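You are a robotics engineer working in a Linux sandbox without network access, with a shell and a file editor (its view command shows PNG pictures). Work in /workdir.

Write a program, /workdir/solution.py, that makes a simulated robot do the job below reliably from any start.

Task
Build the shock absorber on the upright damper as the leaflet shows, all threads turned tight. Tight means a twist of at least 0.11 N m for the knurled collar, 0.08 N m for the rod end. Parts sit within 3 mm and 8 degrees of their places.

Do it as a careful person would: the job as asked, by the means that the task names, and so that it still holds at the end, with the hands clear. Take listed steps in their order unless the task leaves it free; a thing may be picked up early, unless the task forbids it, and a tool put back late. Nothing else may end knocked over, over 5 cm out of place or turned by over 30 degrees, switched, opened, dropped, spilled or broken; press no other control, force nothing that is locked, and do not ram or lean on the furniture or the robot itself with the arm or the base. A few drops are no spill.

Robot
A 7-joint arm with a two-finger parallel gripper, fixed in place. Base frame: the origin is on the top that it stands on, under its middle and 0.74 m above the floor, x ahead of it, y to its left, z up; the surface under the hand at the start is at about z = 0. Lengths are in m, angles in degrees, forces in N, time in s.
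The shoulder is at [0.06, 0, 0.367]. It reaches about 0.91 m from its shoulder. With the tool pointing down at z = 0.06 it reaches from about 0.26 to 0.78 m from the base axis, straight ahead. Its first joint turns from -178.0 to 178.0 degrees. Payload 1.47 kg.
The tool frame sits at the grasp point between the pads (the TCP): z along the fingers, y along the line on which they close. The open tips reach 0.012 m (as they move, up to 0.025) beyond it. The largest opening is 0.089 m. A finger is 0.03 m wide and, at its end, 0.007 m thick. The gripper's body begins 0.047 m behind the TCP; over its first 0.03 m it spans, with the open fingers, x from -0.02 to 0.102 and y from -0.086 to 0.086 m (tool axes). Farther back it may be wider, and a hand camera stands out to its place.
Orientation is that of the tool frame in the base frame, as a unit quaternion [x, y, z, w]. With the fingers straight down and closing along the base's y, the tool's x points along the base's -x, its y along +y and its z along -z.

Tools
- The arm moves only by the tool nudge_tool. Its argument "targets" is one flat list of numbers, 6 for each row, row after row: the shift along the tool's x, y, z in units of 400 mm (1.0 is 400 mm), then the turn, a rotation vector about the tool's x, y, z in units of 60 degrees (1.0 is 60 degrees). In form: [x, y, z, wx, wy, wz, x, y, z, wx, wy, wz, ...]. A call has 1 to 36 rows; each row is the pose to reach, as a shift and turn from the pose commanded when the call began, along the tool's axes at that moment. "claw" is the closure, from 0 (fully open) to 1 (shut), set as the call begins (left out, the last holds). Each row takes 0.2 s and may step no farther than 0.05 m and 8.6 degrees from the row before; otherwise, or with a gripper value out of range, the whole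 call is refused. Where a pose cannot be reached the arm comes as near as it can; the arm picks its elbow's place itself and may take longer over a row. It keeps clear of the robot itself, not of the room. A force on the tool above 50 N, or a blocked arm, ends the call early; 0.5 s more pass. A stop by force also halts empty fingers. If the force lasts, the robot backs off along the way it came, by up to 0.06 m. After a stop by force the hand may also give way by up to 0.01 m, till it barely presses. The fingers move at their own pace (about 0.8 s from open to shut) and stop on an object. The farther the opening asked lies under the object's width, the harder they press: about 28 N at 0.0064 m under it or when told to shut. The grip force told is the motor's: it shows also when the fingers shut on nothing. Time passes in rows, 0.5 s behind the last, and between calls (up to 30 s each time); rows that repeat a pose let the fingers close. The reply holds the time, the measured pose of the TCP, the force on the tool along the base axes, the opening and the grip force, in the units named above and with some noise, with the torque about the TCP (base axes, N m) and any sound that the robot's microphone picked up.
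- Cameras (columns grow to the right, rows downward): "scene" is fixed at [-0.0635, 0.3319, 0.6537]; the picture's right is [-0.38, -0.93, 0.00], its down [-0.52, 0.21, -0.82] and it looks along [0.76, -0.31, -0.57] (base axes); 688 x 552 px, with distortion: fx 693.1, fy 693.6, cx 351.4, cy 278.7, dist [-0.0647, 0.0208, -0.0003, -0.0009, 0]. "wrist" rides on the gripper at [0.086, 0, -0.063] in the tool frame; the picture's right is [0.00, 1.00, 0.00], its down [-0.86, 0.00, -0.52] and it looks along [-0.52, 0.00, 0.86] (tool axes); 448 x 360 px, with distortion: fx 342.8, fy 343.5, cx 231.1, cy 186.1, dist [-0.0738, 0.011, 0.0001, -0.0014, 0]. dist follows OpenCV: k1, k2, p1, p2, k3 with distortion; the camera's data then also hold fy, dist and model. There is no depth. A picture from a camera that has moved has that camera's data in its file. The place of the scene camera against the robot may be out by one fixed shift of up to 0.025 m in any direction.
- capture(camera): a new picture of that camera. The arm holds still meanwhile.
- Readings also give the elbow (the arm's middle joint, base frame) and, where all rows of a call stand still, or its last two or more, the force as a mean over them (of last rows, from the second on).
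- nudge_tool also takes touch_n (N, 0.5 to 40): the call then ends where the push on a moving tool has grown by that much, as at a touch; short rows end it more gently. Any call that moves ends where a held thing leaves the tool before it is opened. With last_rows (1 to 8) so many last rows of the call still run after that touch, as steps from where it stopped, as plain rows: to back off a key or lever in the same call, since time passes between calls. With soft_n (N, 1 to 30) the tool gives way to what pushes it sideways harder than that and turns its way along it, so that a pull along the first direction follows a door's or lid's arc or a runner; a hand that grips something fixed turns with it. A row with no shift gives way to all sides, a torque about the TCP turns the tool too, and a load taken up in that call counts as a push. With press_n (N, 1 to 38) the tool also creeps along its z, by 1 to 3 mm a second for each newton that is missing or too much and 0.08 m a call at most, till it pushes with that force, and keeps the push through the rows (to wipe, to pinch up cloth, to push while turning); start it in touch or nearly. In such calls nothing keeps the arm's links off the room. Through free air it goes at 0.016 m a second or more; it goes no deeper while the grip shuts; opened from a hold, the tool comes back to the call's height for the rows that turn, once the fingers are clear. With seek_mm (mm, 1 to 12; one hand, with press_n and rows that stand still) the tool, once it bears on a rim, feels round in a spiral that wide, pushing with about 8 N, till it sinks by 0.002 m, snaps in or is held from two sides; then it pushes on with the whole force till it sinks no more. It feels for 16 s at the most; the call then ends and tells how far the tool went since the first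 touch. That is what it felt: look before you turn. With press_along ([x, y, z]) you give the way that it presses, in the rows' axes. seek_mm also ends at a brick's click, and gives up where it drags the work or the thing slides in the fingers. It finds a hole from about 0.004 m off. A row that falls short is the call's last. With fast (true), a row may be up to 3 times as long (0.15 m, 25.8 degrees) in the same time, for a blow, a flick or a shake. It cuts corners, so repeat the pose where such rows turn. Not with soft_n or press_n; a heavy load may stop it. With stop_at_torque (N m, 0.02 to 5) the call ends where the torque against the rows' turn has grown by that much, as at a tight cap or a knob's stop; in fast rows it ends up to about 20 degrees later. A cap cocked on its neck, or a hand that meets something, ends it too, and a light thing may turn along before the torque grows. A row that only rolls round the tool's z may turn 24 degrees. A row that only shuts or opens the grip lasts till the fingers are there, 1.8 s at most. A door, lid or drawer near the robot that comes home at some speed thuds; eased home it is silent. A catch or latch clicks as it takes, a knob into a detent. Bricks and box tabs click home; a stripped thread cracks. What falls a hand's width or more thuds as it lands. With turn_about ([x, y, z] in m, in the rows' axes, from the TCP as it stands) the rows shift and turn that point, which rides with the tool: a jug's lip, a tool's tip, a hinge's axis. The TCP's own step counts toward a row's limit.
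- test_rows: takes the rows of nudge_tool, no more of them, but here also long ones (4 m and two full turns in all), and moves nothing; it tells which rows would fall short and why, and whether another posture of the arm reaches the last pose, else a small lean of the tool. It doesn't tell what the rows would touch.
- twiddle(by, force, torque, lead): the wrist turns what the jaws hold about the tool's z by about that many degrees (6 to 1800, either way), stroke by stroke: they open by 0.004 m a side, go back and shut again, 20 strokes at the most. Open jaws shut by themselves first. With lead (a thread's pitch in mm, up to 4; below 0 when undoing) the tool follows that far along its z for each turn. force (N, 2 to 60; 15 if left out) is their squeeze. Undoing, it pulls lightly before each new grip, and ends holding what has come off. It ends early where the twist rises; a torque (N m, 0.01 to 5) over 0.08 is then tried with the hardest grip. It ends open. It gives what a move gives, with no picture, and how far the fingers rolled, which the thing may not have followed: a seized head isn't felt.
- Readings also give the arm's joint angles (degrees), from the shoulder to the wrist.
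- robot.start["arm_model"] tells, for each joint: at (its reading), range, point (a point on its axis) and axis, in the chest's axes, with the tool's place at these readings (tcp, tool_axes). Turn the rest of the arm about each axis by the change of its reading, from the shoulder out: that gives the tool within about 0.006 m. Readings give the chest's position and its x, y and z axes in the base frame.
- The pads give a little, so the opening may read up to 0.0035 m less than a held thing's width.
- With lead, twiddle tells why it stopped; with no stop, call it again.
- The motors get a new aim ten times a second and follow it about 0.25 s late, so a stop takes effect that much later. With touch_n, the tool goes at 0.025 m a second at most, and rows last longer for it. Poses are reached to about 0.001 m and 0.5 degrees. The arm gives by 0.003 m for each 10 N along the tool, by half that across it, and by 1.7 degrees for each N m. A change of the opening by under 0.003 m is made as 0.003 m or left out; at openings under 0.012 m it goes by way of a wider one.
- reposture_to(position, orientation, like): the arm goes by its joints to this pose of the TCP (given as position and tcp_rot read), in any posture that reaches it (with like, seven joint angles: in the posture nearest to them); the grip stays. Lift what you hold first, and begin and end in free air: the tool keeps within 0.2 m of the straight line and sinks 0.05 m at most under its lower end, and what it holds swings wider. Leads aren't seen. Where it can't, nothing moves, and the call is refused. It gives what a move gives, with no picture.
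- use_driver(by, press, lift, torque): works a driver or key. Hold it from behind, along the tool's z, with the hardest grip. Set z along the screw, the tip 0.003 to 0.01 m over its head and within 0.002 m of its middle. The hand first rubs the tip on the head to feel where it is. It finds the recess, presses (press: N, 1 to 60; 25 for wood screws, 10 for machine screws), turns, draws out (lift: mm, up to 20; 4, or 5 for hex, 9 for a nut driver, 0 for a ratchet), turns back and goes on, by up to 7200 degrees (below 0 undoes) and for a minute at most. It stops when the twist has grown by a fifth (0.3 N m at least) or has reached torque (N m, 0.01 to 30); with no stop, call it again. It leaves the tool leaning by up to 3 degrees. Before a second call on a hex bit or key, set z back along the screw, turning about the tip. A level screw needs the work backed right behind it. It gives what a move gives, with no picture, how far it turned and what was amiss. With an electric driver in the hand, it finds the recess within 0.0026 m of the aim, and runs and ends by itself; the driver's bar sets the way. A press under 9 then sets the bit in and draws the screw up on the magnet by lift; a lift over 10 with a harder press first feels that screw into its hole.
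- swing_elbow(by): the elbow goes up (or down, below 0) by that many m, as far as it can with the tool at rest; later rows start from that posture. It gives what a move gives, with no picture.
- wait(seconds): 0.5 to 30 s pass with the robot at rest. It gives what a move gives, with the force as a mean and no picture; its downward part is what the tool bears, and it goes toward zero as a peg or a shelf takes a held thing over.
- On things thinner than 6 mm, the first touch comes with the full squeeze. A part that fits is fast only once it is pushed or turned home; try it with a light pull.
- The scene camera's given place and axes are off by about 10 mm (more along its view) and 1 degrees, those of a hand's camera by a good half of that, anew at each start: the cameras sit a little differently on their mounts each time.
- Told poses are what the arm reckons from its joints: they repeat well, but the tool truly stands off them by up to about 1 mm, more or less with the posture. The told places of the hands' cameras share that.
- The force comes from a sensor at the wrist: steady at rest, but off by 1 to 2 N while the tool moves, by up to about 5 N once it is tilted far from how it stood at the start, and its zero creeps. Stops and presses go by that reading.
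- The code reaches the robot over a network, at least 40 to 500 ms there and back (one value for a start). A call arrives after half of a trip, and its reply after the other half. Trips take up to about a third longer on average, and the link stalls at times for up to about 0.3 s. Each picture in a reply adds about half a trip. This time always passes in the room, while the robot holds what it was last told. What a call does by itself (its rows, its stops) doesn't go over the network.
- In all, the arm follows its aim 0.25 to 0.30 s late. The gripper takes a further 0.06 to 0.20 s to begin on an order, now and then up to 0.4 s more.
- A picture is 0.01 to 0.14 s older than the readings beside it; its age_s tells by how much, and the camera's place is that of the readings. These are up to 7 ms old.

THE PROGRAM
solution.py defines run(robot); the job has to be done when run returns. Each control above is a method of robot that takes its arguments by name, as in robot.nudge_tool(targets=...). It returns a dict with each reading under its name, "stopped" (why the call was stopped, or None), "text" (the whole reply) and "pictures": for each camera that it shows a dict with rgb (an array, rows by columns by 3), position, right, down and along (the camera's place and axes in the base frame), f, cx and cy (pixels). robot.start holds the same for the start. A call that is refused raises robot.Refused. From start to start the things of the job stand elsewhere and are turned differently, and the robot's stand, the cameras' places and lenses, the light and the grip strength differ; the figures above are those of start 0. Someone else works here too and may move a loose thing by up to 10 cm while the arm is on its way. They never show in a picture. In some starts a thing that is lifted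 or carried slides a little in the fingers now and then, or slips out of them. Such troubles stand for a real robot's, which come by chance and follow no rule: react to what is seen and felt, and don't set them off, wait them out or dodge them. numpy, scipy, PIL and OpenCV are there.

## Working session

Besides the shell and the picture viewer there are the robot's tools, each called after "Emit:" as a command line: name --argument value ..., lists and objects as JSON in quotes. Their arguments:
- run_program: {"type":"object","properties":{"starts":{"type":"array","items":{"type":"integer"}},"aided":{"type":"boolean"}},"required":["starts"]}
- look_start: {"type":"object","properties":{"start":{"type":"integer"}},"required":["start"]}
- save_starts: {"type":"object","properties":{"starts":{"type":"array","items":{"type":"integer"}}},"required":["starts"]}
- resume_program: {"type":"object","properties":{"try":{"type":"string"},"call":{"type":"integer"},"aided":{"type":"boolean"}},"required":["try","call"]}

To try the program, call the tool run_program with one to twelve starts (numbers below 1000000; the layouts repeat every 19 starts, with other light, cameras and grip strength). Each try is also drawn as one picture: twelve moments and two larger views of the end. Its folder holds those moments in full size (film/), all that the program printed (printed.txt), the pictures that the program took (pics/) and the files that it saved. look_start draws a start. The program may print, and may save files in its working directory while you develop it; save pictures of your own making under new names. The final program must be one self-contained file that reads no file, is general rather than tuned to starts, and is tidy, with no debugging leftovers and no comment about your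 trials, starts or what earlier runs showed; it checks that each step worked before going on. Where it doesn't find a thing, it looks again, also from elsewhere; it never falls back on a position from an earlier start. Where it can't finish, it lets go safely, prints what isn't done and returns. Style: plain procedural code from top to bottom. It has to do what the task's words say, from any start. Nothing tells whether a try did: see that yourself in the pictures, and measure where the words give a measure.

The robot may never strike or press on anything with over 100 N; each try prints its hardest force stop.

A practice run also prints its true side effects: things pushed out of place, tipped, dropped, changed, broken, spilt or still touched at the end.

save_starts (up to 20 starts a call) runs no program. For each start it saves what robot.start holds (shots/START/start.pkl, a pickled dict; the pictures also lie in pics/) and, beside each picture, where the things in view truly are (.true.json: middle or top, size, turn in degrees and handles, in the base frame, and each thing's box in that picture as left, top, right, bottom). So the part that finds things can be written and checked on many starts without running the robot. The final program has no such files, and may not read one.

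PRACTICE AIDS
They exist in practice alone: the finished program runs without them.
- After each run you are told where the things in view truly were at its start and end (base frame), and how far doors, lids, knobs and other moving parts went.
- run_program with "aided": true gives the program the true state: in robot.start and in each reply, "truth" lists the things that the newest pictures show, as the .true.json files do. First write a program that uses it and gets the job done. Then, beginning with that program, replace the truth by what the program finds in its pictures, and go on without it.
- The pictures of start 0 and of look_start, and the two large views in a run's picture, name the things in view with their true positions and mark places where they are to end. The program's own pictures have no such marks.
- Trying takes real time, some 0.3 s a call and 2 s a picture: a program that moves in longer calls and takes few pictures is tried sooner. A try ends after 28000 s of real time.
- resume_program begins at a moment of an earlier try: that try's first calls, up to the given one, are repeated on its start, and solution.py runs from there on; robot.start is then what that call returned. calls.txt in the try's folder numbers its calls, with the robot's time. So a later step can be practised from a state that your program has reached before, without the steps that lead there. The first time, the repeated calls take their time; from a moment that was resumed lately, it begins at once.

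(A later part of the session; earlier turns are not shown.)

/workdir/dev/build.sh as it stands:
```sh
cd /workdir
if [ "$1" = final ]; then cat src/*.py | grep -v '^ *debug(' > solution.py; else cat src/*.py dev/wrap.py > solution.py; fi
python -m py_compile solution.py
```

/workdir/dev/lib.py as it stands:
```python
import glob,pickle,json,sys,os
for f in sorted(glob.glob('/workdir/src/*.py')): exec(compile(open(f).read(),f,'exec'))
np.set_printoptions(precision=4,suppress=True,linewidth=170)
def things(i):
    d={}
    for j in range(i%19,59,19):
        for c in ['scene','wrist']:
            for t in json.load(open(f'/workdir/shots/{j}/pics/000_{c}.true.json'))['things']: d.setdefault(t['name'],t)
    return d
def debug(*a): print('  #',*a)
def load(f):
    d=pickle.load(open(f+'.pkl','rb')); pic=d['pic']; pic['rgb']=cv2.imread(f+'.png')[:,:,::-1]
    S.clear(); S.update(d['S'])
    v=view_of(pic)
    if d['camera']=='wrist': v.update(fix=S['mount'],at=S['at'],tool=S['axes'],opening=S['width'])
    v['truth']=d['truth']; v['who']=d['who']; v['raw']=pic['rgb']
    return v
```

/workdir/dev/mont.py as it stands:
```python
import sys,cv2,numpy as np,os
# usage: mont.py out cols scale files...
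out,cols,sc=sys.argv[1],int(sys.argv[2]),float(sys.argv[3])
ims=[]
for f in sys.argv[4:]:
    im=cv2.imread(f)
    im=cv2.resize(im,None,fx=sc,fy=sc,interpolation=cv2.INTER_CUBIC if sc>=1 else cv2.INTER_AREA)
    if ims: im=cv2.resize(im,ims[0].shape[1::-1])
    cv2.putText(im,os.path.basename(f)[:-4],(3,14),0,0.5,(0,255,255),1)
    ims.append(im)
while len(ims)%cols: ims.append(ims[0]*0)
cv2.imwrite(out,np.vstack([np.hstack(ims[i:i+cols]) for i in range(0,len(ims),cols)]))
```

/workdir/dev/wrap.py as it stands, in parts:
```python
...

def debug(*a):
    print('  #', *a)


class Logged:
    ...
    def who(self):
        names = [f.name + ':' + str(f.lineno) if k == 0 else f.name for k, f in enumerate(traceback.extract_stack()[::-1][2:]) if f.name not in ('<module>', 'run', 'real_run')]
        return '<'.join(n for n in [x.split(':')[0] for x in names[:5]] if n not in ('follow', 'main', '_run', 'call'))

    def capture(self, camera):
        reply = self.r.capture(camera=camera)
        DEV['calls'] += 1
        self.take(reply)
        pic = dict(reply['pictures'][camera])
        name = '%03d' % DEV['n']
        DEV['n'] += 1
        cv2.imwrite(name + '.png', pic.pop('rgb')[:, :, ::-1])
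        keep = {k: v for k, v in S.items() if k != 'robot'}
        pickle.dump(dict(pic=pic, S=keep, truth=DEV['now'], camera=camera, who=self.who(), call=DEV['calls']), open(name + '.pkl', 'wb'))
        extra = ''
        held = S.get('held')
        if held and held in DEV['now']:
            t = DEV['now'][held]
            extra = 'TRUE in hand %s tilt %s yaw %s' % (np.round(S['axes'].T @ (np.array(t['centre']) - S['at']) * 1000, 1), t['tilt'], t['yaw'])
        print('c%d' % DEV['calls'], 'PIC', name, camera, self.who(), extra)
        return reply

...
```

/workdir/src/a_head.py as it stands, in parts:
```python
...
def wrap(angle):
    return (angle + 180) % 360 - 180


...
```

Emit:
run_program --starts '[0,7,12,24]' --aided true

```text
start 0: the program ran to its end; ended at 61 s after 52 calls; force stops 0; side effects: none; picture: runs/018_start0/film.png
truly, at the start (base frame, m): short spring middle [0.599, -0.086, 0.011], turned 87.0 degrees; spring divider middle [0.512, 0.079, 0.005], turned -142.0 degrees; bump stop middle [0.387, 0.057, 0.007], turned 68.0 degrees; long spring middle [0.672, 0.147, 0.024], turned 160.0 degrees; spring cup middle [0.676, 0.072, 0.006], turned 105.0 degrees; knurled collar middle [0.582, 0.12, 0.005], turned -11.0 degrees; rod end middle [0.456, 0.036, 0.006], turned -103.0 degrees; leaflet middle [0.531, -0.219, 0.133], turned -180.0 degrees
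truly, at the end (base frame, m): spring divider middle [0.512, 0.079, 0.005], turned -142.0 degrees; bump stop middle [0.387, 0.057, 0.007], turned 68.0 degrees; long spring middle [0.672, 0.147, 0.024], turned 160.0 degrees; spring cup middle [0.676, 0.072, 0.006], turned 105.0 degrees; knurled collar middle [0.582, 0.12, 0.005], turned -11.0 degrees; rod end middle [0.456, 0.036, 0.006], turned -103.0 degrees; leaflet middle [0.531, -0.219, 0.133], turned -180.0 degrees
, 0.01, 0.01] w 0.0501 j [  5  24   4 131  -4  25   3]  
c36 t47 nud 3 jaws<_run_code<_run_module_as_main {'claw': 0.438} p [511.6  78.8  90.2] yl 9.9 -0.2 e [-0.4 -0.2  0.2] F [-0.1, -0.1, 0.2] T [0.01, -0.02, -0.01] w 0.0501 j [  5  24   4 131  -4  25   3]  
c37 PIC 015 wrist look<_run_code<_run_module_as_main 
c38 t48 nud 4 travel<_run_code<_run_module_as_main  p [386.9  57.   90.3] yl 9.8 -0.5 e [-0.1  0.   0.3] F [0.5, -0.1, -0.1] T [0.01, 0.08, 0.0] w 0.0501 j [  4   8   5 157  -3  14   2]  
c39 t49 nud 3 jaws<_run_code<_run_module_as_main {'claw': 0.438} p [386.7  56.9  90. ] yl 9.8 -0.2 e [-0.3 -0.1  0. ] F [0.3, -0.2, 0.0] T [0.03, 0.04, 0.0] w 0.0501 j [  4   8   5 157  -3  14   2]  
c40 PIC 016 wrist look<_run_code<_run_module_as_main 
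c41 t52 nud 8 travel<_run_code<_run_module_as_main  p [671.4 146.9 109.3] yl 13.6 0.1 e [-0.6 -0.1 -0.7] F [0.1, 0.5, -0.1] T [-0.04, 0.02, -0.01] w 0.0501 j [10 47  5 86 -5 48  3]  
c42 t53 nud 3 jaws<_run_code<_run_module_as_main {'claw': 0.438} p [671.2 147.1 110.1] yl 13.6 -0.0 e [-0.8  0.1  0.1] F [0.3, -0.1, -0.1] T [0.03, 0.04, 0.0] w 0.0501 j [ 9 46  5 86 -5 48  3]  
c43 PIC 017 wrist look<_run_code<_run_module_as_main 
c44 t54 nud 2 travel<_run_code<_run_module_as_main  p [676.3  72.6  89.7] yl 6.8 -0.0 e [ 0.3  0.6 -0.3] F [0.2, 0.2, -0.1] T [-0.01, 0.02, 0.0] w 0.0501 j [ 4 47  3 89 -3 44  2]  
c45 t55 nud 3 jaws<_run_code<_run_module_as_main {'claw': 0.438} p [675.7  71.6  89.8] yl 6.8 0.0 e [-0.3 -0.4 -0.2] F [0.1, 0.1, 0.2] T [-0.01, 0.01, 0.01] w 0.0501 j [ 4 47  3 89 -3 44  2]  
c46 PIC 018 wrist look<_run_code<_run_module_as_main 
c47 t56 nud 3 travel<_run_code<_run_module_as_main  p [581.4 119.1  90.2] yl 12.9 -0.3 e [-0.6 -0.9  0.2] F [0.3, -0.1, 0.1] T [0.01, 0.05, -0.01] w 0.0501 j [  7  34   6 113  -7  33   5]  
c48 t58 nud 3 jaws<_run_code<_run_module_as_main {'claw': 0.438} p [581.8 119.4  90. ] yl 12.9 -0.2 e [-0.2 -0.6  0. ] F [0.3, 0.0, 0.0] T [0.0, 0.03, 0.0] w 0.0501 j [  6  34   6 113  -7  33   5]  
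c49 PIC 019 wrist look<_run_code<_run_module_as_main 
c50 t60 nud 6 travel<_run_code<_run_module_as_main  p [455.8  35.7  90. ] yl 5.3 -0.2 e [-0.2 -0.3  0. ] F [0.0, -0.1, -0.2] T [0.01, 0.01, 0.0] w 0.0501 j [  0  16   5 144  -4  19   2]  
c51 t61 nud 3 jaws<_run_code<_run_module_as_main {'claw': 0.438} p [455.7  36.   90. ] yl 5.3 -0.2 e [-0.3  0.   0. ] F [0.2, 0.0, 0.0] T [0.0, 0.03, 0.0] w 0.0501 j [  0  16   5 144  -4  19   3]  
c52 PIC 020 wrist look<_run_code<_run_module_as_main

start 7: the program ran to its end; ended at 70 s after 57 calls; force stops 0; side effects: none; picture: runs/018_start7/film.png
truly, at the start (base frame, m): short spring middle [0.318, 0.342, 0.011], turned 7.0 degrees; spring divider middle [0.315, 0.428, 0.005], turned 163.0 degrees; bump stop middle [0.427, 0.582, 0.007], turned -169.0 degrees; long spring middle [0.395, 0.55, 0.024], turned -111.0 degrees; spring cup middle [0.475, 0.477, 0.006], turned -2.0 degrees; knurled collar middle [0.385, 0.464, 0.005], turned 47.0 degrees; rod end middle [0.455, 0.533, 0.006], turned 93.0 degrees; leaflet middle [0.494, 0.247, 0.133], turned -140.0 degrees
truly, at the end (base frame, m): short spring middle [0.318, 0.342, 0.011], turned 7.0 degrees; spring divider middle [0.315, 0.428, 0.005], turned 163.0 degrees; bump stop middle [0.427, 0.582, 0.007], turned -169.0 degrees; long spring middle [0.395, 0.55, 0.024], turned -111.0 degrees; spring cup middle [0.475, 0.477, 0.006], turned -2.0 degrees; knurled collar middle [0.385, 0.464, 0.005], turned 47.0 degrees; rod end middle [0.455, 0.533, 0.006], turned 93.0 degrees; leaflet middle [0.494, 0.247, 0.133], turned -140.0 degrees
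[61 62 -6 61  6 57 -3]  
c41 t56 nud 1 move<settle<travel<_run_code  p [426.6 582.7  90.8] yl 57.9 0.1 e [-0.4  0.7  0.8] F [0.0, 0.2, -0.1] T [-0.03, 0.01, 0.0] w 0.05 j [61 62 -6 61  6 58 -3]  
c42 t57 nud 3 jaws<_run_code<_run_module_as_main {'claw': 0.438} p [426.8 582.7  90.9] yl 57.9 0.1 e [-0.2  0.7  0.9] F [0.1, 0.1, 0.0] T [-0.02, 0.02, 0.0] w 0.05 j [61 62 -6 61  6 58 -3]  
c43 PIC 016 wrist look<_run_code<_run_module_as_main 
c44 t58 nud 2 travel<_run_code<_run_module_as_main  p [394.4 550.3 110.2] yl 58.4 -0.3 e [-0.6  0.3  0.2] F [0.1, 0.0, 0.1] T [0.0, 0.03, 0.0] w 0.05 j [64 49 -6 81  6 49 -3]  
c45 t60 nud 3 jaws<_run_code<_run_module_as_main {'claw': 0.438} p [394.5 550.5 110.5] yl 58.4 -0.3 e [-0.5  0.5  0.5] F [0.0, 0.0, 0.1] T [0.0, 0.01, 0.01] w 0.05 j [63 49 -6 81  6 50 -3]  
c46 PIC 017 wrist look<_run_code<_run_module_as_main 
c47 t61 nud 3 travel<_run_code<_run_module_as_main  p [473.5 477.9  90.3] yl 48.7 -0.1 e [-1.5  0.9  0.3] F [-0.3, 0.5, -0.1] T [-0.06, -0.02, 0.01] w 0.05 j [55 49 -8 85  8 46 -4]  
c48 t62 nud 1 move<settle<travel<_run_code  p [476.3 476.5  90.1] yl 49.2 -0.2 e [ 1.3 -0.5  0.1] F [0.1, 0.3, -0.2] T [-0.04, 0.03, 0.01] w 0.05 j [55 49 -8 85  8 46 -5]  
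c49 t63 nud 1 move<settle<travel<_run_code  p [474.1 477.3  90.2] yl 49.2 -0.1 e [-0.9  0.3  0.2] F [-0.1, -0.1, -0.3] T [0.02, 0.0, 0.01] w 0.05 j [55 49 -8 85  8 46 -5]  
c50 t64 nud 3 jaws<_run_code<_run_module_as_main {'claw': 0.438} p [474.3 477.2  90.4] yl 49.2 -0.1 e [-0.7  0.2  0.4] F [0.1, 0.0, 0.0] T [0.0, 0.02, 0.01] w 0.05 j [55 49 -8 85  8 46 -5]  
c51 PIC 018 wrist look<_run_code<_run_module_as_main 
c52 t66 nud 3 travel<_run_code<_run_module_as_main  p [384.2 464.   90.4] yl 54.8 -0.2 e [-0.8 -0.   0.4] F [0.1, 0.1, 0.1] T [-0.02, 0.03, 0.0] w 0.05 j [ 62  38  -8 105   8  37  -5]  
c53 t67 nud 3 jaws<_run_code<_run_module_as_main {'claw': 0.438} p [384.1 464.5  90.4] yl 54.8 -0.1 e [-0.9  0.5  0.4] F [-0.1, 0.1, 0.1] T [-0.02, -0.01, 0.0] w 0.05 j [ 62  38  -8 105   8  37  -5]  
c54 PIC 019 wrist look<_run_code<_run_module_as_main 
c55 t69 nud 3 travel<_run_code<_run_module_as_main  p [454.1 533.   89.3] yl 53.6 0.3 e [-0.9  0.  -0.7] F [0.0, -0.1, 0.1] T [0.01, 0.0, 0.01] w 0.05 j [58 56 -7 73  8 52 -4]  
c56 t70 nud 3 jaws<_run_code<_run_module_as_main {'claw': 0.438} p [453.9 533.   89.9] yl 53.6 0.0 e [-1.1  0.  -0.1] F [0.2, 0.0, 0.0] T [0.0, 0.03, 0.01] w 0.05 j [58 56 -7 73  8 52 -4]  
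c57 PIC 020 wrist look<_run_code<_run_module_as_main

start 12: the program ran to its end; ended at 64 s after 46 calls; force stops 0; side effects: none; picture: runs/018_start12/film.png
truly, at the start (base frame, m): short spring middle [-0.004, -0.36, 0.011], turned -154.0 degrees; spring divider middle [0.128, -0.369, 0.005], turned -87.0 degrees; bump stop middle [0.101, -0.473, 0.007], turned 108.0 degrees; long spring middle [0.168, -0.449, 0.024], turned -106.0 degrees; spring cup middle [0.023, -0.659, 0.006], turned -130.0 degrees; knurled collar middle [0.036, -0.56, 0.005], turned -129.0 degrees; rod end middle [-0.005, -0.212, 0.006], turned -82.0 degrees
truly, at the end (base frame, m): short spring middle [0.061, -0.366, 0.011], turned -155.0 degrees; spring divider middle [0.128, -0.369, 0.005], turned -87.0 degrees; bump stop middle [0.101, -0.473, 0.007], turned 108.0 degrees; long spring middle [0.168, -0.449, 0.024], turned -106.0 degrees; spring cup middle [0.023, -0.659, 0.006], turned -130.0 degrees; knurled collar middle [0.036, -0.56, 0.005], turned -129.0 degrees; rod end middle [-0.005, -0.212, 0.006], turned -82.0 degrees; leaflet middle [-0.174, -0.445, 0.133], turned 90.0 degrees
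 6 travel<_run_code<_run_module_as_main  p [  22.7 -320.4  339.7] yl 263.3 -15.2 e [-0.   0.2 -0.3] F [-0.1, 0.0, 0.1] T [-0.01, -0.01, 0.0] w 0.0889 j [-95 -43  -1 156  -2  52   1]  
c31 PIC 013 wrist look<_run_code<_run_module_as_main 
c32 t46 nud 7 travel<_run_code<_run_module_as_main  p [  -4.3 -359.3   89.6] yl 259.9 -0.0 e [-0.3  0.7 -0.4] F [-0.4, -0.1, 0.4] T [0.02, -0.05, 0.01] w 0.0889 j [-96  13  -4 150   2  17  -2]  
c33 t48 nud 3 jaws<_run_code<_run_module_as_main {'claw': 0.438} p [  -4.1 -359.3   89.7] yl 259.9 -0.0 e [-0.1  0.7 -0.3] F [-0.2, -0.3, 0.1] T [0.05, -0.03, 0.0] w 0.0499 j [-96  13  -4 150   2  17  -2]  
c34 PIC 014 wrist look<_run_code<_run_module_as_main 
c35 t50 nud 6 travel<_run_code<_run_module_as_main  p [ 128.4 -369.7   90.1] yl -79.9 -0.1 e [ 0.4 -0.7  0.1] F [-0.1, 0.3, 0.3] T [-0.05, -0.02, 0.0] w 0.0499 j [-82  14   3 148  -3  18   2]  
c36 t52 nud 3 jaws<_run_code<_run_module_as_main {'claw': 0.438} p [ 127.9 -368.4   90.1] yl -79.4 -0.1 e [-0.1  0.6  0.1] F [-0.1, -0.3, 0.1] T [0.04, 0.0, 0.0] w 0.0499 j [-83  14   3 149  -3  18   2]  
c37 PIC 015 wrist look<_run_code<_run_module_as_main 
c38 t53 nud 3 travel<_run_code<_run_module_as_main  p [ 168.6 -448.8  109.3] yl -76.5 0.0 e [ 0.6  0.2 -0.7] F [-0.1, -0.2, -0.1] T [0.03, -0.02, 0.0] w 0.0499 j [-82  21   6 130  -5  28   4]  
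c39 t55 nud 3 jaws<_run_code<_run_module_as_main {'claw': 0.438} p [ 168.3 -448.8  109.6] yl -76.5 -0.1 e [ 0.3  0.2 -0.4] F [-0.1, -0.2, 0.0] T [0.02, -0.01, 0.0] w 0.0499 j [-82  21   6 130  -5  28   4]  
c40 PIC 016 wrist look<_run_code<_run_module_as_main 
c41 t58 nud 7 travel<_run_code<_run_module_as_main  p [  23.8 -659.2   89.9] yl 266.8 0.0 e [ 0.8 -0.2 -0.1] F [0.0, 0.0, 0.2] T [0.0, 0.01, 0.0] w 0.0499 j [-92  55  -1  74   1  51  -1]  
c42 t60 nud 3 jaws<_run_code<_run_module_as_main {'claw': 0.438} p [  23.6 -659.1   89.7] yl 266.8 0.0 e [ 0.6 -0.1 -0.3] F [0.0, -0.2, 0.0] T [0.03, 0.01, 0.0] w 0.0499 j [-92  55  -1  74   1  51  -1]  
c43 PIC 017 wrist look<_run_code<_run_module_as_main 
c44 t62 nud 3 travel<_run_code<_run_module_as_main  p [  35.6 -560.    90. ] yl 267.2 -0.2 e [-0.4  0.   0. ] F [0.3, -0.3, 0.0] T [0.04, 0.05, 0.01] w 0.0499 j [-93  37   0 107   0  36   0]  
c45 t63 nud 3 jaws<_run_code<_run_module_as_main {'claw': 0.438} p [  35.6 -560.    89.9] yl 267.2 0.0 e [-0.4  0.  -0.1] F [0.2, -0.3, 0.0] T [0.03, 0.03, 0.0] w 0.0499 j [-93  38   0 106   0  36   0]  
c46 PIC 018 wrist look<_run_code<_run_module_as_main

start 24: the program ran to its end; ended at 91 s after 57 calls; force stops 0; side effects: none; picture: runs/018_start24/film.png
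truly, at the start (base frame, m): short spring middle [0.514, -0.245, 0.011], turned 143.0 degrees; spring divider middle [0.279, -0.193, 0.005], turned -124.0 degrees; bump stop middle [0.458, -0.415, 0.007], turned -55.0 degrees; long spring middle [0.451, -0.347, 0.024], turned -39.0 degrees; spring cup middle [0.497, -0.522, 0.006], turned 110.0 degrees; knurled collar middle [0.589, -0.356, 0.005], turned -142.0 degrees; rod end middle [0.464, -0.09, 0.006], turned 122.0 degrees
truly, at the end (base frame, m): short spring middle [0.514, -0.245, 0.011], turned 143.0 degrees; spring divider middle [0.279, -0.193, 0.005], turned -124.0 degrees; bump stop middle [0.458, -0.415, 0.007], turned -55.0 degrees; long spring middle [0.451, -0.347, 0.024], turned -39.0 degrees; spring cup middle [0.497, -0.522, 0.006], turned 110.0 degrees; knurled collar middle [0.589, -0.356, 0.005], turned -142.0 degrees; rod end middle [0.464, -0.09, 0.006], turned 122.0 degrees; leaflet middle [0.227, -0.402, 0.133], turned 135.0 degrees
<_run_module_as_main {'claw': 0.438} p [ 278.7 -192.9   90.1] yl -41.5 0.0 e [-0.3  0.1  0.1] F [-0.3, -0.1, 0.2] T [0.02, -0.05, 0.01] w 0.0499 j [-12   4 -27 165   9  12  -6]  
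c42 PIC 017 wrist look<_run_code<_run_module_as_main 
c43 t73 nud 16 travel<_run_code<_run_module_as_main  p [ 457.8 -415.2   90. ] yl -46.2 0.3 e [-0.2 -0.2  0. ] F [-0.3, -0.3, 0.0] T [0.04, -0.04, 0.01] w 0.0499 j [-24  43 -24 101  25  42 -16]  
c44 t74 nud 3 jaws<_run_code<_run_module_as_main {'claw': 0.438} p [ 457.8 -415.    90.2] yl -46.2 0.2 e [-0.2  0.   0.2] F [-0.1, -0.1, 0.3] T [0.01, -0.01, 0.02] w 0.0499 j [-24  43 -24 101  25  42 -16]  
c45 PIC 018 wrist look<_run_code<_run_module_as_main 
c46 t76 nud 2 travel<_run_code<_run_module_as_main  p [ 451.3 -346.4  110. ] yl -41.6 -0.0 e [0.3 0.6 0. ] F [-0.3, -0.2, 0.2] T [0.03, -0.05, 0.01] w 0.0499 j [-17  32 -25 116  23  37 -16]  
c47 t78 nud 3 jaws<_run_code<_run_module_as_main {'claw': 0.438} p [ 451.2 -346.7  109.6] yl -41.6 0.1 e [ 0.2  0.3 -0.4] F [-0.2, -0.3, 0.1] T [0.04, -0.03, 0.01] w 0.0499 j [-17  33 -25 115  23  37 -16]  
c48 PIC 019 wrist look<_run_code<_run_module_as_main 
c49 t80 nud 5 travel<_run_code<_run_module_as_main  p [ 497.6 -522.1   89.8] yl -50.2 0.4 e [ 0.6 -0.1 -0.2] F [-0.1, -0.3, 0.5] T [0.02, -0.04, 0.01] w 0.0499 j [-37  63 -23  63  24  59 -11]  
c50 t82 nud 3 jaws<_run_code<_run_module_as_main {'claw': 0.438} p [ 497.3 -522.    90.2] yl -50.2 0.2 e [0.3 0.  0.2] F [-0.5, 0.1, 0.3] T [-0.02, -0.08, 0.01] w 0.0499 j [-37  63 -23  64  24  58 -11]  
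c51 PIC 020 wrist look<_run_code<_run_module_as_main 
c52 t84 nud 5 travel<_run_code<_run_module_as_main  p [ 588.7 -355.7   90.1] yl -34.3 -0.2 e [-0.3  0.3  0.1] F [-0.5, 0.1, 0.5] T [-0.01, -0.06, 0.02] w 0.0499 j [-18  53 -22  83  23  49 -12]  
c53 t86 nud 3 jaws<_run_code<_run_module_as_main {'claw': 0.438} p [ 588.9 -355.5   90.1] yl -33.7 -0.1 e [-0.1  0.5  0.1] F [-0.1, 0.1, 0.1] T [-0.01, -0.03, 0.01] w 0.0499 j [-18  53 -22  82  23  49 -13]  
c54 PIC 021 wrist look<_run_code<_run_module_as_main 
c55 t89 nud 9 travel<_run_code<_run_module_as_main  p [463.8 -89.9  89.6] yl -12.6 -0.3 e [-0.2  0.1 -0.4] F [-0.3, 0.0, 0.4] T [-0.01, -0.05, 0.01] w 0.0499 j [  7  20 -18 140  16  21 -12]  
c56 t90 nud 3 jaws<_run_code<_run_module_as_main {'claw': 0.438} p [463.9 -90.   89.6] yl -12.7 -0.2 e [-0.1  0.  -0.4] F [-0.3, 0.0, 0.4] T [0.0, -0.05, 0.01] w 0.0499 j [  7  20 -18 140  16  22 -12]  
c57 PIC 022 wrist look<_run_code<_run_module_as_main
```

```bash
cd /workdir && grep -h '#' runs/018_start*/printed.txt; grep -c . runs/018_start24/printed.txt; head -12 runs/018_start24/printed.txt | cut -c1-250; python - <<'E'
s=open('dev/wrap.py').read()
s=s.replace("""def debug(*a):
    print('  #', *a)
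""","""def log(*a):
    with open('log.txt', 'a') as f:
        print(*a, file=f)


def debug(*a):
    log('  #', *a)
""").replace("print('c%d","log('c%d").replace("('follow', 'main', '_run', 'call')","('follow', 'main', '_run', 'call', '_run_code', '_run_module_as_main')")
open('dev/wrap.py','w').write(s)
E
python dev/mont.py w/a.png 5 0.75 runs/018_start7/{000,001,004,011,012,013,014}.png runs/018_start12/{011,012,013,014}.png runs/018_start24/{013,014,015,016}.png
```

```text
  # calib 39 0.23631764149703827 1.139106667443059 [ 0.0055 -0.0036 -0.0054 -0.0027  0.0088 -0.0048  0.5652 -0.019   0.1818]
  # calib 39 0.24670239432424523 0.9015237518787558 [  0.0024  -0.001   -0.0069   0.0009   0.0035  -0.0101   0.0302  -0.4654 -89.8041]
  # calib 39 0.24715617612310148 1.3063605780855738 [  0.0017  -0.0029  -0.0034  -0.0107   0.0119  -0.0014   0.385   -0.2724 -44.7969]
  # calib 40 0.1841798538942072 1.0686601567339693 [ 0.0029  0.0016 -0.0069 -0.0122  0.0045  0.0111  0.413   0.3856 45.0432]
58
c1 t2 nud 5 travel<damper_guesses<find_damper<_run_code  p [308.4  26.9 450.1] yl 179.9 0.2 e [ 0.1 -0.4  0.1] F [-0.2, -0.3, 0.2] T [0.05, -0.03, 0.01] w 0.089 j [  72  -61  -32  131  -29  104 -133]  
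c2 PIC 000 scene damper_guesses<find_damper<_run_code<_run_module_as_main 
c3 t4 nud 5 travel<damper_guesses<find_damper<_run_code  p [308.3  27.6 450. ] yl 146.3 -0.0 e [-0.   0.3  0. ] F [0.1, 0.0, 0.1] T [0.01, 0.01, 0.01] w 0.089 j [  61  -56  -29  131  -24  100 -107]  
c4 t6 rep 0 reposture<travel<damper_guesses<find_damper<_run_code  p [308.7  27.2 449.7] yl 146.2 0.0 e [ 0.4 -0.1 -0.3] F [-0.2, 0.0, 0.2] T [-0.01, -0.03, 0.01] w 0.089 j [   6  -44    0  133    0   91 -140]  
c5 PIC 001 wrist look<damper_guesses<find_damper<_run_code<_run_module_as_main 
c6 t8 nud 3 move<find_damper<_run_code<_run_module_as_main  p [308.3  27.7 370.4] yl 146.2 0.1 e [-0.   0.4  0.4] F [-0.3, 0.0, -0.1] T [-0.01, -0.06, 0.02] w 0.089 j [   7  -47   -1  148   -1   79 -139]  
c7 t11 nud 10 travel<find_damper<_run_code<_run_module_as_main  p [ 373.6 -269.6  369.7] yl 99.4 -0.0 e [-0.1 -1.2 -0.3] F [-0.4, -0.3, -0.2] T [0.03, -0.05, 0.0] w 0.089 j [ -14  -13  -25  122   -6   70 -135]  
c8 t13 rep 0 reposture<travel<find_damper<_run_code<_run_module_as_main  p [ 373.8 -268.3  369.6] yl 99.5 0.1 e [ 0.1  0.1 -0.4] F [-0.1, -0.4, 0.3] T [0.06, -0.02, 0.0] w 0.089 j [ -39  -12   -2  123   -1   70 -140]  
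c9 t18 nud 18 travel<find_damper<_run_code<_run_module_as_main  p [ 412.9 -303.   329.7] yl -40.4 -15.0 e [-0.1 -0.4 -0.2] F [-0.2, -0.1, 0.0] T [0.02, -0.03, 0.01] w 0.089 j [-47 -11   6 133   2  43  -2]  
c10 PIC 002 wrist look<find_damper<_run_code<_run_module_as_main 
c11 t19 nud 2 travel<calibrate<_run_code<_run_module_as_main  p [ 446.1 -312.7  300.7] yl -39.2 -0.1 e [ 0.4 -0.1  0.7] F [-0.1, 0.0, 0.7] T [0.01, -0.02, 0.0] w 0.089 j [-46   6   8 114  -1  60   1]  
c12 PIC 003 wrist look<calibrate<_run_code<_run_module_as_main 
```

View /workdir/w/a.png

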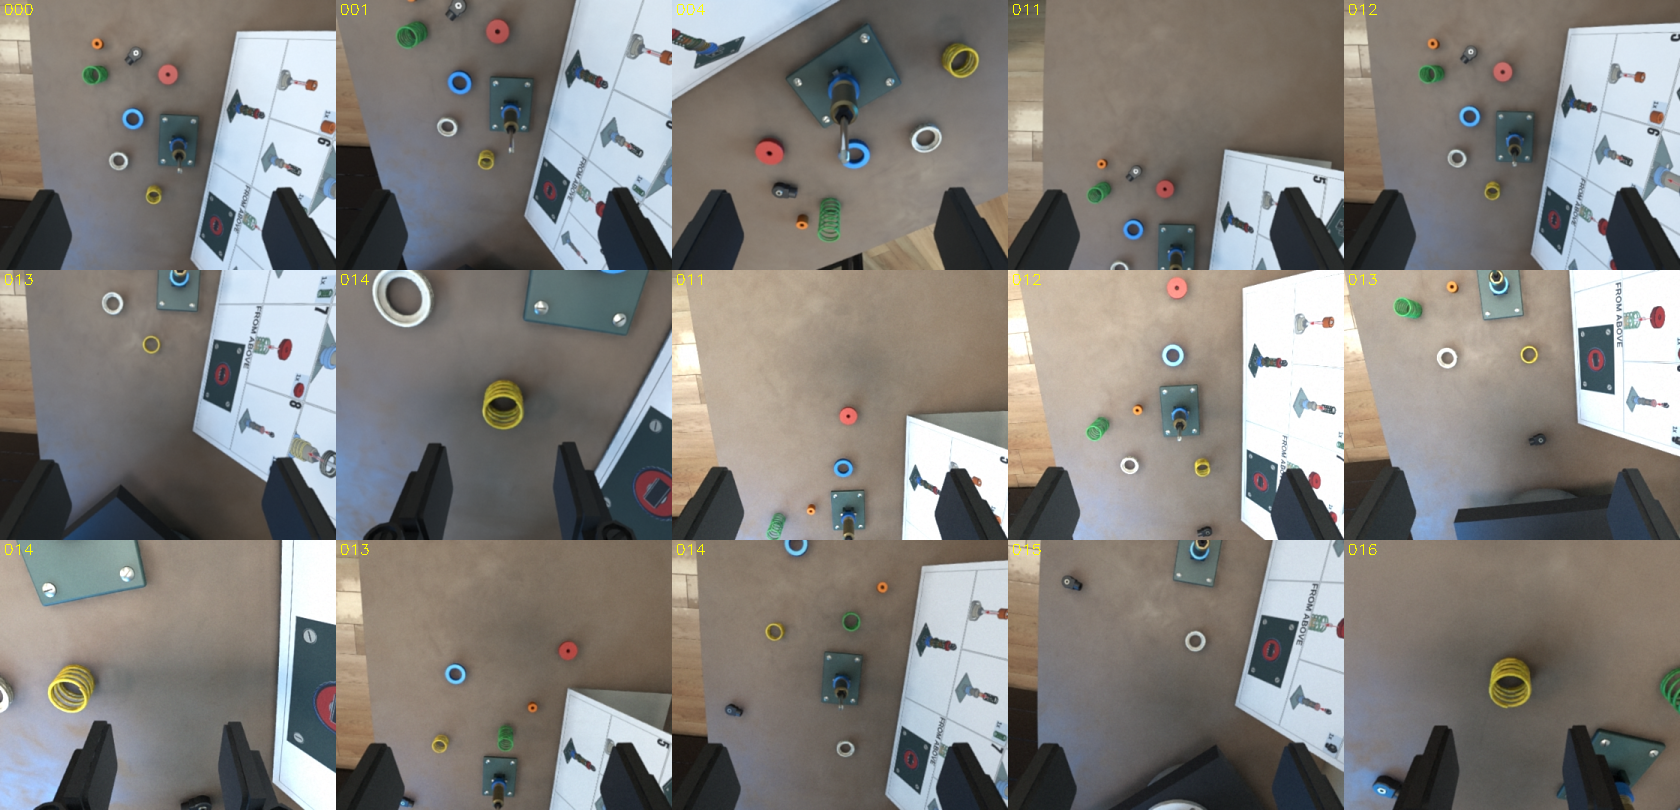

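```bash
cd /workdir && sh dev/build.sh
```

```text
(no output)
```

Emit:
run_program --starts '[1,2,3,4,6,8,9,10,11,13,14,16]' --aided true

```text
start 1: the program ran to its end; ended at 60 s after 52 calls; force stops 0; side effects: none; picture: runs/019_start1/film.png
truly, at the start (base frame, m): short spring middle [0.351, 0.485, 0.011], turned 167.0 degrees; spring divider middle [0.335, 0.292, 0.005], turned -108.0 degrees; bump stop middle [0.418, 0.459, 0.007], turned -56.0 degrees; long spring middle [0.323, 0.416, 0.024], turned 158.0 degrees; spring cup middle [0.289, 0.508, 0.006], turned -48.0 degrees; knurled collar middle [0.528, 0.557, 0.005], turned -14.0 degrees; rod end middle [0.475, 0.483, 0.006], turned 24.0 degrees; leaflet middle [0.542, 0.232, 0.133], turned -135.0 degrees
truly, at the end (base frame, m): short spring middle [0.351, 0.485, 0.011], turned 167.0 degrees; spring divider middle [0.335, 0.292, 0.005], turned -108.0 degrees; bump stop middle [0.418, 0.459, 0.007], turned -56.0 degrees; long spring middle [0.323, 0.416, 0.024], turned 158.0 degrees; spring cup middle [0.289, 0.508, 0.006], turned -48.0 degrees; knurled collar middle [0.528, 0.557, 0.005], turned -14.0 degrees; rod end middle [0.475, 0.483, 0.006], turned 24.0 degrees; leaflet middle [0.542, 0.232, 0.133], turned -135.0 degrees

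start 2: the program ran to its end; ended at 74 s after 55 calls; force stops 0; side effects: none; picture: runs/019_start2/film.png
truly, at the start (base frame, m): short spring middle [0.571, 0.017, 0.011], turned 80.0 degrees; spring divider middle [0.493, 0.07, 0.005], turned 119.0 degrees; bump stop middle [0.232, 0.126, 0.007], turned -116.0 degrees; long spring middle [0.309, 0.094, 0.024], turned -126.0 degrees; spring cup middle [0.736, 0.02, 0.006], turned -125.0 degrees; knurled collar middle [0.297, -0.068, 0.005], turned 161.0 degrees; rod end middle [0.468, -0.083, 0.006], turned 129.0 degrees; leaflet middle [0.395, -0.224, 0.133], turned -180.0 degrees
truly, at the end (base frame, m): short spring middle [0.571, 0.017, 0.011], turned 80.0 degrees; spring divider middle [0.493, 0.07, 0.005], turned 119.0 degrees; bump stop middle [0.232, 0.126, 0.007], turned -116.0 degrees; long spring middle [0.309, 0.094, 0.024], turned -126.0 degrees; spring cup middle [0.736, 0.02, 0.006], turned -125.0 degrees; knurled collar middle [0.297, -0.068, 0.005], turned 161.0 degrees; rod end middle [0.468, -0.083, 0.006], turned 129.0 degrees; leaflet middle [0.395, -0.224, 0.133], turned -180.0 degrees

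start 3: the program ran to its end; ended at 69 s after 48 calls; force stops 0; side effects: none; picture: runs/019_start3/film.png
truly, at the start (base frame, m): short spring middle [0.413, 0.375, 0.011], turned 116.0 degrees; spring divider middle [0.302, 0.055, 0.005], turned -100.0 degrees; bump stop middle [0.571, 0.379, 0.007], turned -56.0 degrees; long spring middle [0.481, 0.306, 0.024], turned 85.0 degrees; spring cup middle [0.326, 0.265, 0.006], turned 80.0 degrees; knurled collar middle [0.384, 0.162, 0.005], turned -24.0 degrees; rod end middle [0.296, 0.196, 0.006], turned -121.0 degrees
truly, at the end (base frame, m): short spring middle [0.413, 0.375, 0.011], turned 116.0 degrees; spring divider middle [0.302, 0.055, 0.005], turned -100.0 degrees; bump stop middle [0.505, 0.364, 0.007], turned -55.0 degrees; long spring middle [0.481, 0.306, 0.024], turned 85.0 degrees; spring cup middle [0.326, 0.265, 0.006], turned 80.0 degrees; knurled collar middle [0.384, 0.162, 0.005], turned -24.0 degrees; rod end middle [0.296, 0.196, 0.006], turned -121.0 degrees; leaflet middle [0.544, 0.086, 0.133], turned -135.0 degrees

start 4: the program ran to its end; ended at 52 s after 40 calls; force stops 0; side effects: none; picture: runs/019_start4/film.png
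truly, at the start (base frame, m): short spring middle [0.293, -0.343, 0.011], turned -76.0 degrees; spring divider middle [0.137, -0.196, 0.005], turned 22.0 degrees; bump stop middle [0.3, -0.219, 0.007], turned 43.0 degrees; long spring middle [0.35, -0.197, 0.024], turned 136.0 degrees; spring cup middle [0.202, -0.159, 0.006], turned 147.0 degrees; knurled collar middle [0.227, -0.078, 0.005], turned 98.0 degrees; rod end middle [0.432, -0.199, 0.006], turned -32.0 degrees; leaflet middle [0.159, -0.445, 0.133], turned 138.0 degrees
truly, at the end (base frame, m): short spring middle [0.293, -0.343, 0.011], turned -76.0 degrees; long spring middle [0.35, -0.197, 0.024], turned 136.0 degrees; knurled collar middle [0.227, -0.078, 0.005], turned 98.0 degrees; rod end middle [0.432, -0.199, 0.006], turned -32.0 degrees; leaflet middle [0.159, -0.445, 0.133], turned 138.0 degrees

start 6: the program ran to its end; ended at 61 s after 48 calls; force stops 0; side effects: none; picture: runs/019_start6/film.png
truly, at the start (base frame, m): short spring middle [0.262, 0.502, 0.011], turned -75.0 degrees; spring divider middle [0.159, 0.201, 0.005], turned 81.0 degrees; bump stop middle [0.438, 0.362, 0.007], turned -123.0 degrees; long spring middle [0.328, 0.453, 0.024], turned -171.0 degrees; spring cup middle [0.432, 0.538, 0.006], turned 42.0 degrees; knurled collar middle [0.186, 0.4, 0.005], turned 27.0 degrees; rod end middle [0.252, 0.267, 0.006], turned -104.0 degrees; leaflet middle [0.499, 0.216, 0.133], turned -137.0 degrees
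truly, at the end (base frame, m): short spring middle [0.262, 0.502, 0.011], turned -75.0 degrees; spring divider middle [0.159, 0.201, 0.005], turned 81.0 degrees; bump stop middle [0.438, 0.362, 0.007], turned -123.0 degrees; long spring middle [0.328, 0.453, 0.024], turned -171.0 degrees; spring cup middle [0.432, 0.538, 0.006], turned 42.0 degrees; knurled collar middle [0.186, 0.4, 0.005], turned 27.0 degrees; rod end middle [0.252, 0.267, 0.006], turned -104.0 degrees; leaflet middle [0.499, 0.216, 0.133], turned -137.0 degrees

start 8: the program crashed; ended at 40 s after 31 calls; force stops 0; side effects: none; picture: runs/019_start8/film.png
truly, at the start (base frame, m): short spring middle [0.285, -0.197, 0.011], turned -156.0 degrees; spring divider middle [0.321, -0.112, 0.005], turned 16.0 degrees; bump stop middle [0.557, -0.506, 0.007], turned 86.0 degrees; long spring middle [0.483, -0.398, 0.024], turned 119.0 degrees; spring cup middle [0.447, -0.325, 0.006], turned -12.0 degrees; knurled collar middle [0.533, -0.294, 0.005], turned -53.0 degrees; rod end middle [0.401, -0.164, 0.006], turned 22.0 degrees
truly, at the end (base frame, m): short spring middle [0.285, -0.197, 0.011], turned -156.0 degrees; spring divider middle [0.321, -0.112, 0.005], turned 16.0 degrees; bump stop middle [0.557, -0.506, 0.007], turned 86.0 degrees; long spring middle [0.483, -0.398, 0.024], turned 119.0 degrees; spring cup middle [0.447, -0.325, 0.006], turned -12.0 degrees; knurled collar middle [0.533, -0.294, 0.005], turned -53.0 degrees; rod end middle [0.401, -0.164, 0.006], turned 22.0 degrees; leaflet middle [0.172, -0.368, 0.133], turned 137.0 degrees
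Traceback (most recent call last):
  File "solution.py", line 568, in run
    real_run(Logged(robot))
    ~~~~~~~~^^^^^^^^^^^^^^^
  File "solution.py", line 489, in run
    travel(*pose)
    ~~~~~~^^^^^^^
  File "solution.py", line 272, in travel
    reposture(place, axes)
    ~~~~~~~~~^^^^^^^^^^^^^
  File "solution.py", line 261, in reposture
    note(S['robot'].reposture_to(position=place.tolist(), like=joints.tolist(),
         ~~~~~~~~~~~~~~~~~~~~~~~^^^^^^^^^^^^^^^^^^^^^^^^^^^^^^^^^^^^^^^^^^^^^^^
  File "solution.py", line 553, in call
    reply = getattr(self.r, name)(**kw)
Refused: it found no way there; nothing moved

start 9: the program ran to its end; ended at 77 s after 58 calls; force stops 0; side effects: none; picture: runs/019_start9/film.png
truly, at the start (base frame, m): short spring middle [0.537, 0.54, 0.011], turned 61.0 degrees; spring divider middle [0.286, 0.506, 0.005], turned -109.0 degrees; bump stop middle [0.355, 0.556, 0.007], turned 131.0 degrees; long spring middle [0.328, 0.292, 0.024], turned -68.0 degrees; spring cup middle [0.25, 0.345, 0.006], turned -74.0 degrees; knurled collar middle [0.513, 0.447, 0.005], turned 156.0 degrees; rod end middle [0.443, 0.502, 0.006], turned 120.0 degrees
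truly, at the end (base frame, m): short spring middle [0.537, 0.54, 0.011], turned 61.0 degrees; spring divider middle [0.286, 0.506, 0.005], turned -109.0 degrees; bump stop middle [0.355, 0.556, 0.007], turned 131.0 degrees; long spring middle [0.328, 0.292, 0.024], turned -68.0 degrees; spring cup middle [0.25, 0.345, 0.006], turned -74.0 degrees; knurled collar middle [0.513, 0.447, 0.005], turned 156.0 degrees; rod end middle [0.443, 0.502, 0.006], turned 120.0 degrees; leaflet middle [0.544, 0.227, 0.133], turned -135.0 degrees

start 10: the program ran to its end; ended at 64 s after 43 calls; force stops 0; side effects: none; picture: runs/019_start10/film.png
truly, at the start (base frame, m): short spring middle [0.791, -0.077, 0.011], turned 163.0 degrees; spring divider middle [0.419, 0.042, 0.005], turned -120.0 degrees; bump stop middle [0.402, -0.027, 0.007], turned 149.0 degrees; long spring middle [0.614, 0.03, 0.024], turned -128.0 degrees; spring cup middle [0.693, -0.04, 0.006], turned 44.0 degrees; knurled collar middle [0.483, 0.058, 0.005], turned -22.0 degrees; rod end middle [0.728, 0.082, 0.006], turned 12.0 degrees; leaflet middle [0.51, -0.219, 0.133], turned 180.0 degrees
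truly, at the end (base frame, m): short spring middle [0.791, -0.077, 0.011], turned 163.0 degrees; spring divider middle [0.419, 0.042, 0.005], turned -120.0 degrees; bump stop middle [0.402, -0.027, 0.007], turned 149.0 degrees; long spring middle [0.614, 0.03, 0.024], turned -128.0 degrees; spring cup middle [0.693, -0.04, 0.006], turned 44.0 degrees; knurled collar middle [0.483, 0.058, 0.005], turned -22.0 degrees; rod end middle [0.728, 0.082, 0.006], turned 12.0 degrees; leaflet middle [0.51, -0.219, 0.133], turned 180.0 degrees

start 11: the program ran to its end; ended at 79 s after 56 calls; force stops 0; side effects: none; picture: runs/019_start11/film.png
truly, at the start (base frame, m): short spring middle [0.602, 0.241, 0.011], turned 72.0 degrees; spring divider middle [0.275, 0.173, 0.005], turned 122.0 degrees; bump stop middle [0.548, 0.157, 0.007], turned 111.0 degrees; long spring middle [0.599, 0.164, 0.024], turned -169.0 degrees; spring cup middle [0.703, 0.194, 0.006], turned 130.0 degrees; knurled collar middle [0.468, 0.21, 0.005], turned -72.0 degrees; rod end middle [0.681, 0.07, 0.006], turned -109.0 degrees; leaflet middle [0.4, -0.121, 0.133], turned -180.0 degrees
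truly, at the end (base frame, m): short spring middle [0.602, 0.241, 0.011], turned 72.0 degrees; spring divider middle [0.275, 0.173, 0.005], turned 122.0 degrees; bump stop middle [0.548, 0.157, 0.007], turned 111.0 degrees; long spring middle [0.552, 0.089, 0.024], turned -168.0 degrees; spring cup middle [0.703, 0.194, 0.006], turned 130.0 degrees; knurled collar middle [0.468, 0.21, 0.005], turned -72.0 degrees; rod end middle [0.681, 0.07, 0.006], turned -109.0 degrees; leaflet middle [0.4, -0.121, 0.133], turned -180.0 degrees

start 13: the program ran to its end; ended at 69 s after 50 calls; force stops 0; side effects: none; picture: runs/019_start13/film.png
truly, at the start (base frame, m): short spring middle [0.509, 0.407, 0.011], turned 145.0 degrees; spring divider middle [0.316, 0.334, 0.005], turned 127.0 degrees; bump stop middle [0.418, 0.385, 0.007], turned -103.0 degrees; long spring middle [0.224, 0.336, 0.024], turned 6.0 degrees; spring cup middle [0.481, 0.454, 0.006], turned -133.0 degrees; knurled collar middle [0.277, 0.261, 0.005], turned -116.0 degrees; rod end middle [0.345, 0.421, 0.006], turned -107.0 degrees; leaflet middle [0.508, 0.121, 0.133], turned -135.0 degrees
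truly, at the end (base frame, m): short spring middle [0.509, 0.407, 0.011], turned 145.0 degrees; spring divider middle [0.316, 0.334, 0.005], turned 127.0 degrees; bump stop middle [0.418, 0.385, 0.007], turned -103.0 degrees; long spring middle [0.224, 0.336, 0.024], turned 6.0 degrees; spring cup middle [0.481, 0.454, 0.006], turned -133.0 degrees; knurled collar middle [0.277, 0.261, 0.005], turned -116.0 degrees; rod end middle [0.345, 0.421, 0.006], turned -107.0 degrees; leaflet middle [0.508, 0.121, 0.133], turned -135.0 degrees

start 14: the program crashed; ended at 53 s after 30 calls; force stops 0; side effects: none; picture: runs/019_start14/film.png
truly, at the start (base frame, m): short spring middle [0.364, -0.353, 0.011], turned 107.0 degrees; spring divider middle [0.214, -0.226, 0.005], turned -49.0 degrees; bump stop middle [0.294, -0.168, 0.007], turned -19.0 degrees; long spring middle [0.376, -0.241, 0.024], turned 147.0 degrees; spring cup middle [0.298, -0.329, 0.006], turned 96.0 degrees; knurled collar middle [0.337, -0.117, 0.005], turned 22.0 degrees; rod end middle [0.479, -0.254, 0.006], turned -147.0 degrees; leaflet middle [0.176, -0.41, 0.133], turned 134.0 degrees
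truly, at the end (base frame, m): short spring middle [0.364, -0.353, 0.011], turned 107.0 degrees; spring divider middle [0.214, -0.226, 0.005], turned -49.0 degrees; bump stop middle [0.294, -0.168, 0.007], turned -19.0 degrees; long spring middle [0.376, -0.241, 0.024], turned 147.0 degrees; spring cup middle [0.298, -0.329, 0.006], turned 96.0 degrees; knurled collar middle [0.337, -0.117, 0.005], turned 22.0 degrees; rod end middle [0.479, -0.254, 0.006], turned -147.0 degrees; leaflet middle [0.176, -0.41, 0.133], turned 134.0 degrees
Traceback (most recent call last):
  File "solution.py", line 568, in run
    real_run(Logged(robot))
    ~~~~~~~~^^^^^^^^^^^^^^^
  File "solution.py", line 489, in run
    travel(*pose)
    ~~~~~~^^^^^^^
  File "solution.py", line 272, in travel
    reposture(place, axes)
    ~~~~~~~~~^^^^^^^^^^^^^
  File "solution.py", line 261, in reposture
    note(S['robot'].reposture_to(position=place.tolist(), like=joints.tolist(),
         ~~~~~~~~~~~~~~~~~~~~~~~^^^^^^^^^^^^^^^^^^^^^^^^^^^^^^^^^^^^^^^^^^^^^^^
  File "solution.py", line 553, in call
    reply = getattr(self.r, name)(**kw)
Refused: it found no way there; nothing moved

start 16: the program ran to its end; ended at 66 s after 50 calls; force stops 0; side effects: none; picture: runs/019_start16/film.png
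truly, at the start (base frame, m): short spring middle [0.549, 0.007, 0.011], turned 93.0 degrees; spring divider middle [0.44, 0.07, 0.005], turned 37.0 degrees; bump stop middle [0.608, 0.016, 0.007], turned 126.0 degrees; long spring middle [0.392, 0.016, 0.024], turned -169.0 degrees; spring cup middle [0.616, 0.067, 0.006], turned 57.0 degrees; knurled collar middle [0.31, 0.067, 0.005], turned 4.0 degrees; rod end middle [0.429, 0.161, 0.006], turned 176.0 degrees; leaflet middle [0.366, -0.179, 0.133], turned 180.0 degrees
truly, at the end (base frame, m): spring divider middle [0.44, 0.07, 0.005], turned 37.0 degrees; long spring middle [0.392, 0.016, 0.024], turned -169.0 degrees; knurled collar middle [0.31, 0.067, 0.005], turned 4.0 degrees; rod end middle [0.429, 0.161, 0.006], turned 176.0 degrees; leaflet middle [0.366, -0.179, 0.133], turned 180.0 degrees
```

```bash
cd /workdir
grep -h '#' runs/019_start*/log.txt; for s in 8 14; do tail -4 runs/019_start$s/log.txt | cut -c1-220; done; grep -h STOP runs/019*/log.txt | cut -c1-300; grep -c ' rep ' runs/019*/log.txt | tr '\n' ' '
```

```text
  # calib 39 0.25309822960223016 0.9884259398534709 [ 0.007  -0.0003 -0.0135  0.0017 -0.0072 -0.0034  0.4136  0.3859 44.9566]
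  # calib 40 0.2530815487332916 1.1558484206086348 [-0.0008  0.0018 -0.0139 -0.0027  0.0009 -0.0023  0.5158 -0.0208 -0.0469]
  # calib 38 0.2121499383413834 1.160782826146118 [ 0.0082 -0.0011 -0.0124 -0.0078  0.0023  0.0002  0.4656  0.0804 -0.124 ]
  # calib 39 0.2615396523046769 0.86952895679768 [ 0.0024 -0.     -0.0009 -0.0002 -0.0157 -0.0015  0.377   0.2799 44.9964]
  # calib 40 0.28745883101470326 1.0671076828122352 [  0.003   -0.0005  -0.0029  -0.0018  -0.0057   0.0015   0.3161  -0.2716 -45.0018]
  # calib 40 0.2900802964697391 1.4220082270026637 [-0.0047 -0.0012  0.0013 -0.0111  0.0022 -0.0142  0.4649 -0.0192  0.5161]
  # calib 39 0.2562339839281691 0.9798549846598803 [ 0.0023 -0.0001 -0.0058  0.0021 -0.005  -0.0123  0.4141 -0.0196  0.1167]
  # calib 37 0.18406003130877624 0.9481086712626166 [-0.0093  0.0061 -0.0084 -0.0043 -0.0041  0.0006  0.4132  0.2453 45.216 ]
  # calib 38 0.22425134943767944 0.7196357935750939 [  0.0033  -0.0004  -0.0041  -0.0041   0.0072   0.002    0.2453  -0.2729 -44.9584]
  # calib 37 0.2781266742565123 1.8557696031654984 [-0.003   0.0017 -0.0097 -0.009   0.0116  0.0006  0.3421  0.3158 44.9911]
  # calib 40 0.25701054196458983 1.1313691223083993 [ -0.0004   0.0047  -0.0039  -0.0107   0.0033   0.0048   0.3501  -0.3078 -45.087 ]
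  # calib 40 0.27937909204190703 1.261282837879662 [ 0.0041  0.001  -0.0034 -0.0008 -0.0052  0.0075  0.4143  0.3858 44.9154]
c27 PIC 011 wrist look 
c28 t37 nud 6 travel  p [ 387.5 -348.   339.5] yl -46.5 -15.1 e [-0.6 -0.1 -0.3] F [-0.1, 0.0, 0.0] T [-0.01, -0.02, -0.04] w 0.0888 j [-36  -9 -10 130  -2  44   2]  
c29 PIC 012 wrist look 
c30 t39 nud 6 travel  p [ 245.6 -207.4  339.4] yl -48.2 -15.4 e [-0.2 -0.2 -0.4] F [-0.1, 0.3, 0.1] T [-0.04, -0.03, -0.04] w 0.0888 j [-20 -60 -23 160 -26  64  22]  
c26 PIC 011 wrist look 
c27 t49 nud 6 travel  p [ 354.8 -312.3  339.1] yl -46.7 -15.0 e [-0.4  0.  -0.7] F [-0.2, 0.3, 0.5] T [-0.03, -0.01, -0.01] w 0.0888 j [-30 -19 -15 138  -8  45   6]  
c28 PIC 012 wrist look 
c29 t52 nud 4 travel  p [ 243.  -207.3  339.9] yl -48.6 -15.5 e [-0.1 -0.4  0.1] F [-0.2, 0.0, 0.1] T [0.0, -0.03, 0.0] w 0.0888 j [-21 -60 -22 160 -26  64  22]  
runs/019_start1/log.txt:1 runs/019_start10/log.txt:1 runs/019_start11/log.txt:2 runs/019_start13/log.txt:2 runs/019_start14/log.txt:0 runs/019_start16/log.txt:2 runs/019_start2/log.txt:2 runs/019_start3/log.txt:0 runs/019_start4/log.txt:1 runs/019_start6/log.txt:0 runs/019_start8/log.txt:1 runs/019_start9/log.txt:2 
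```

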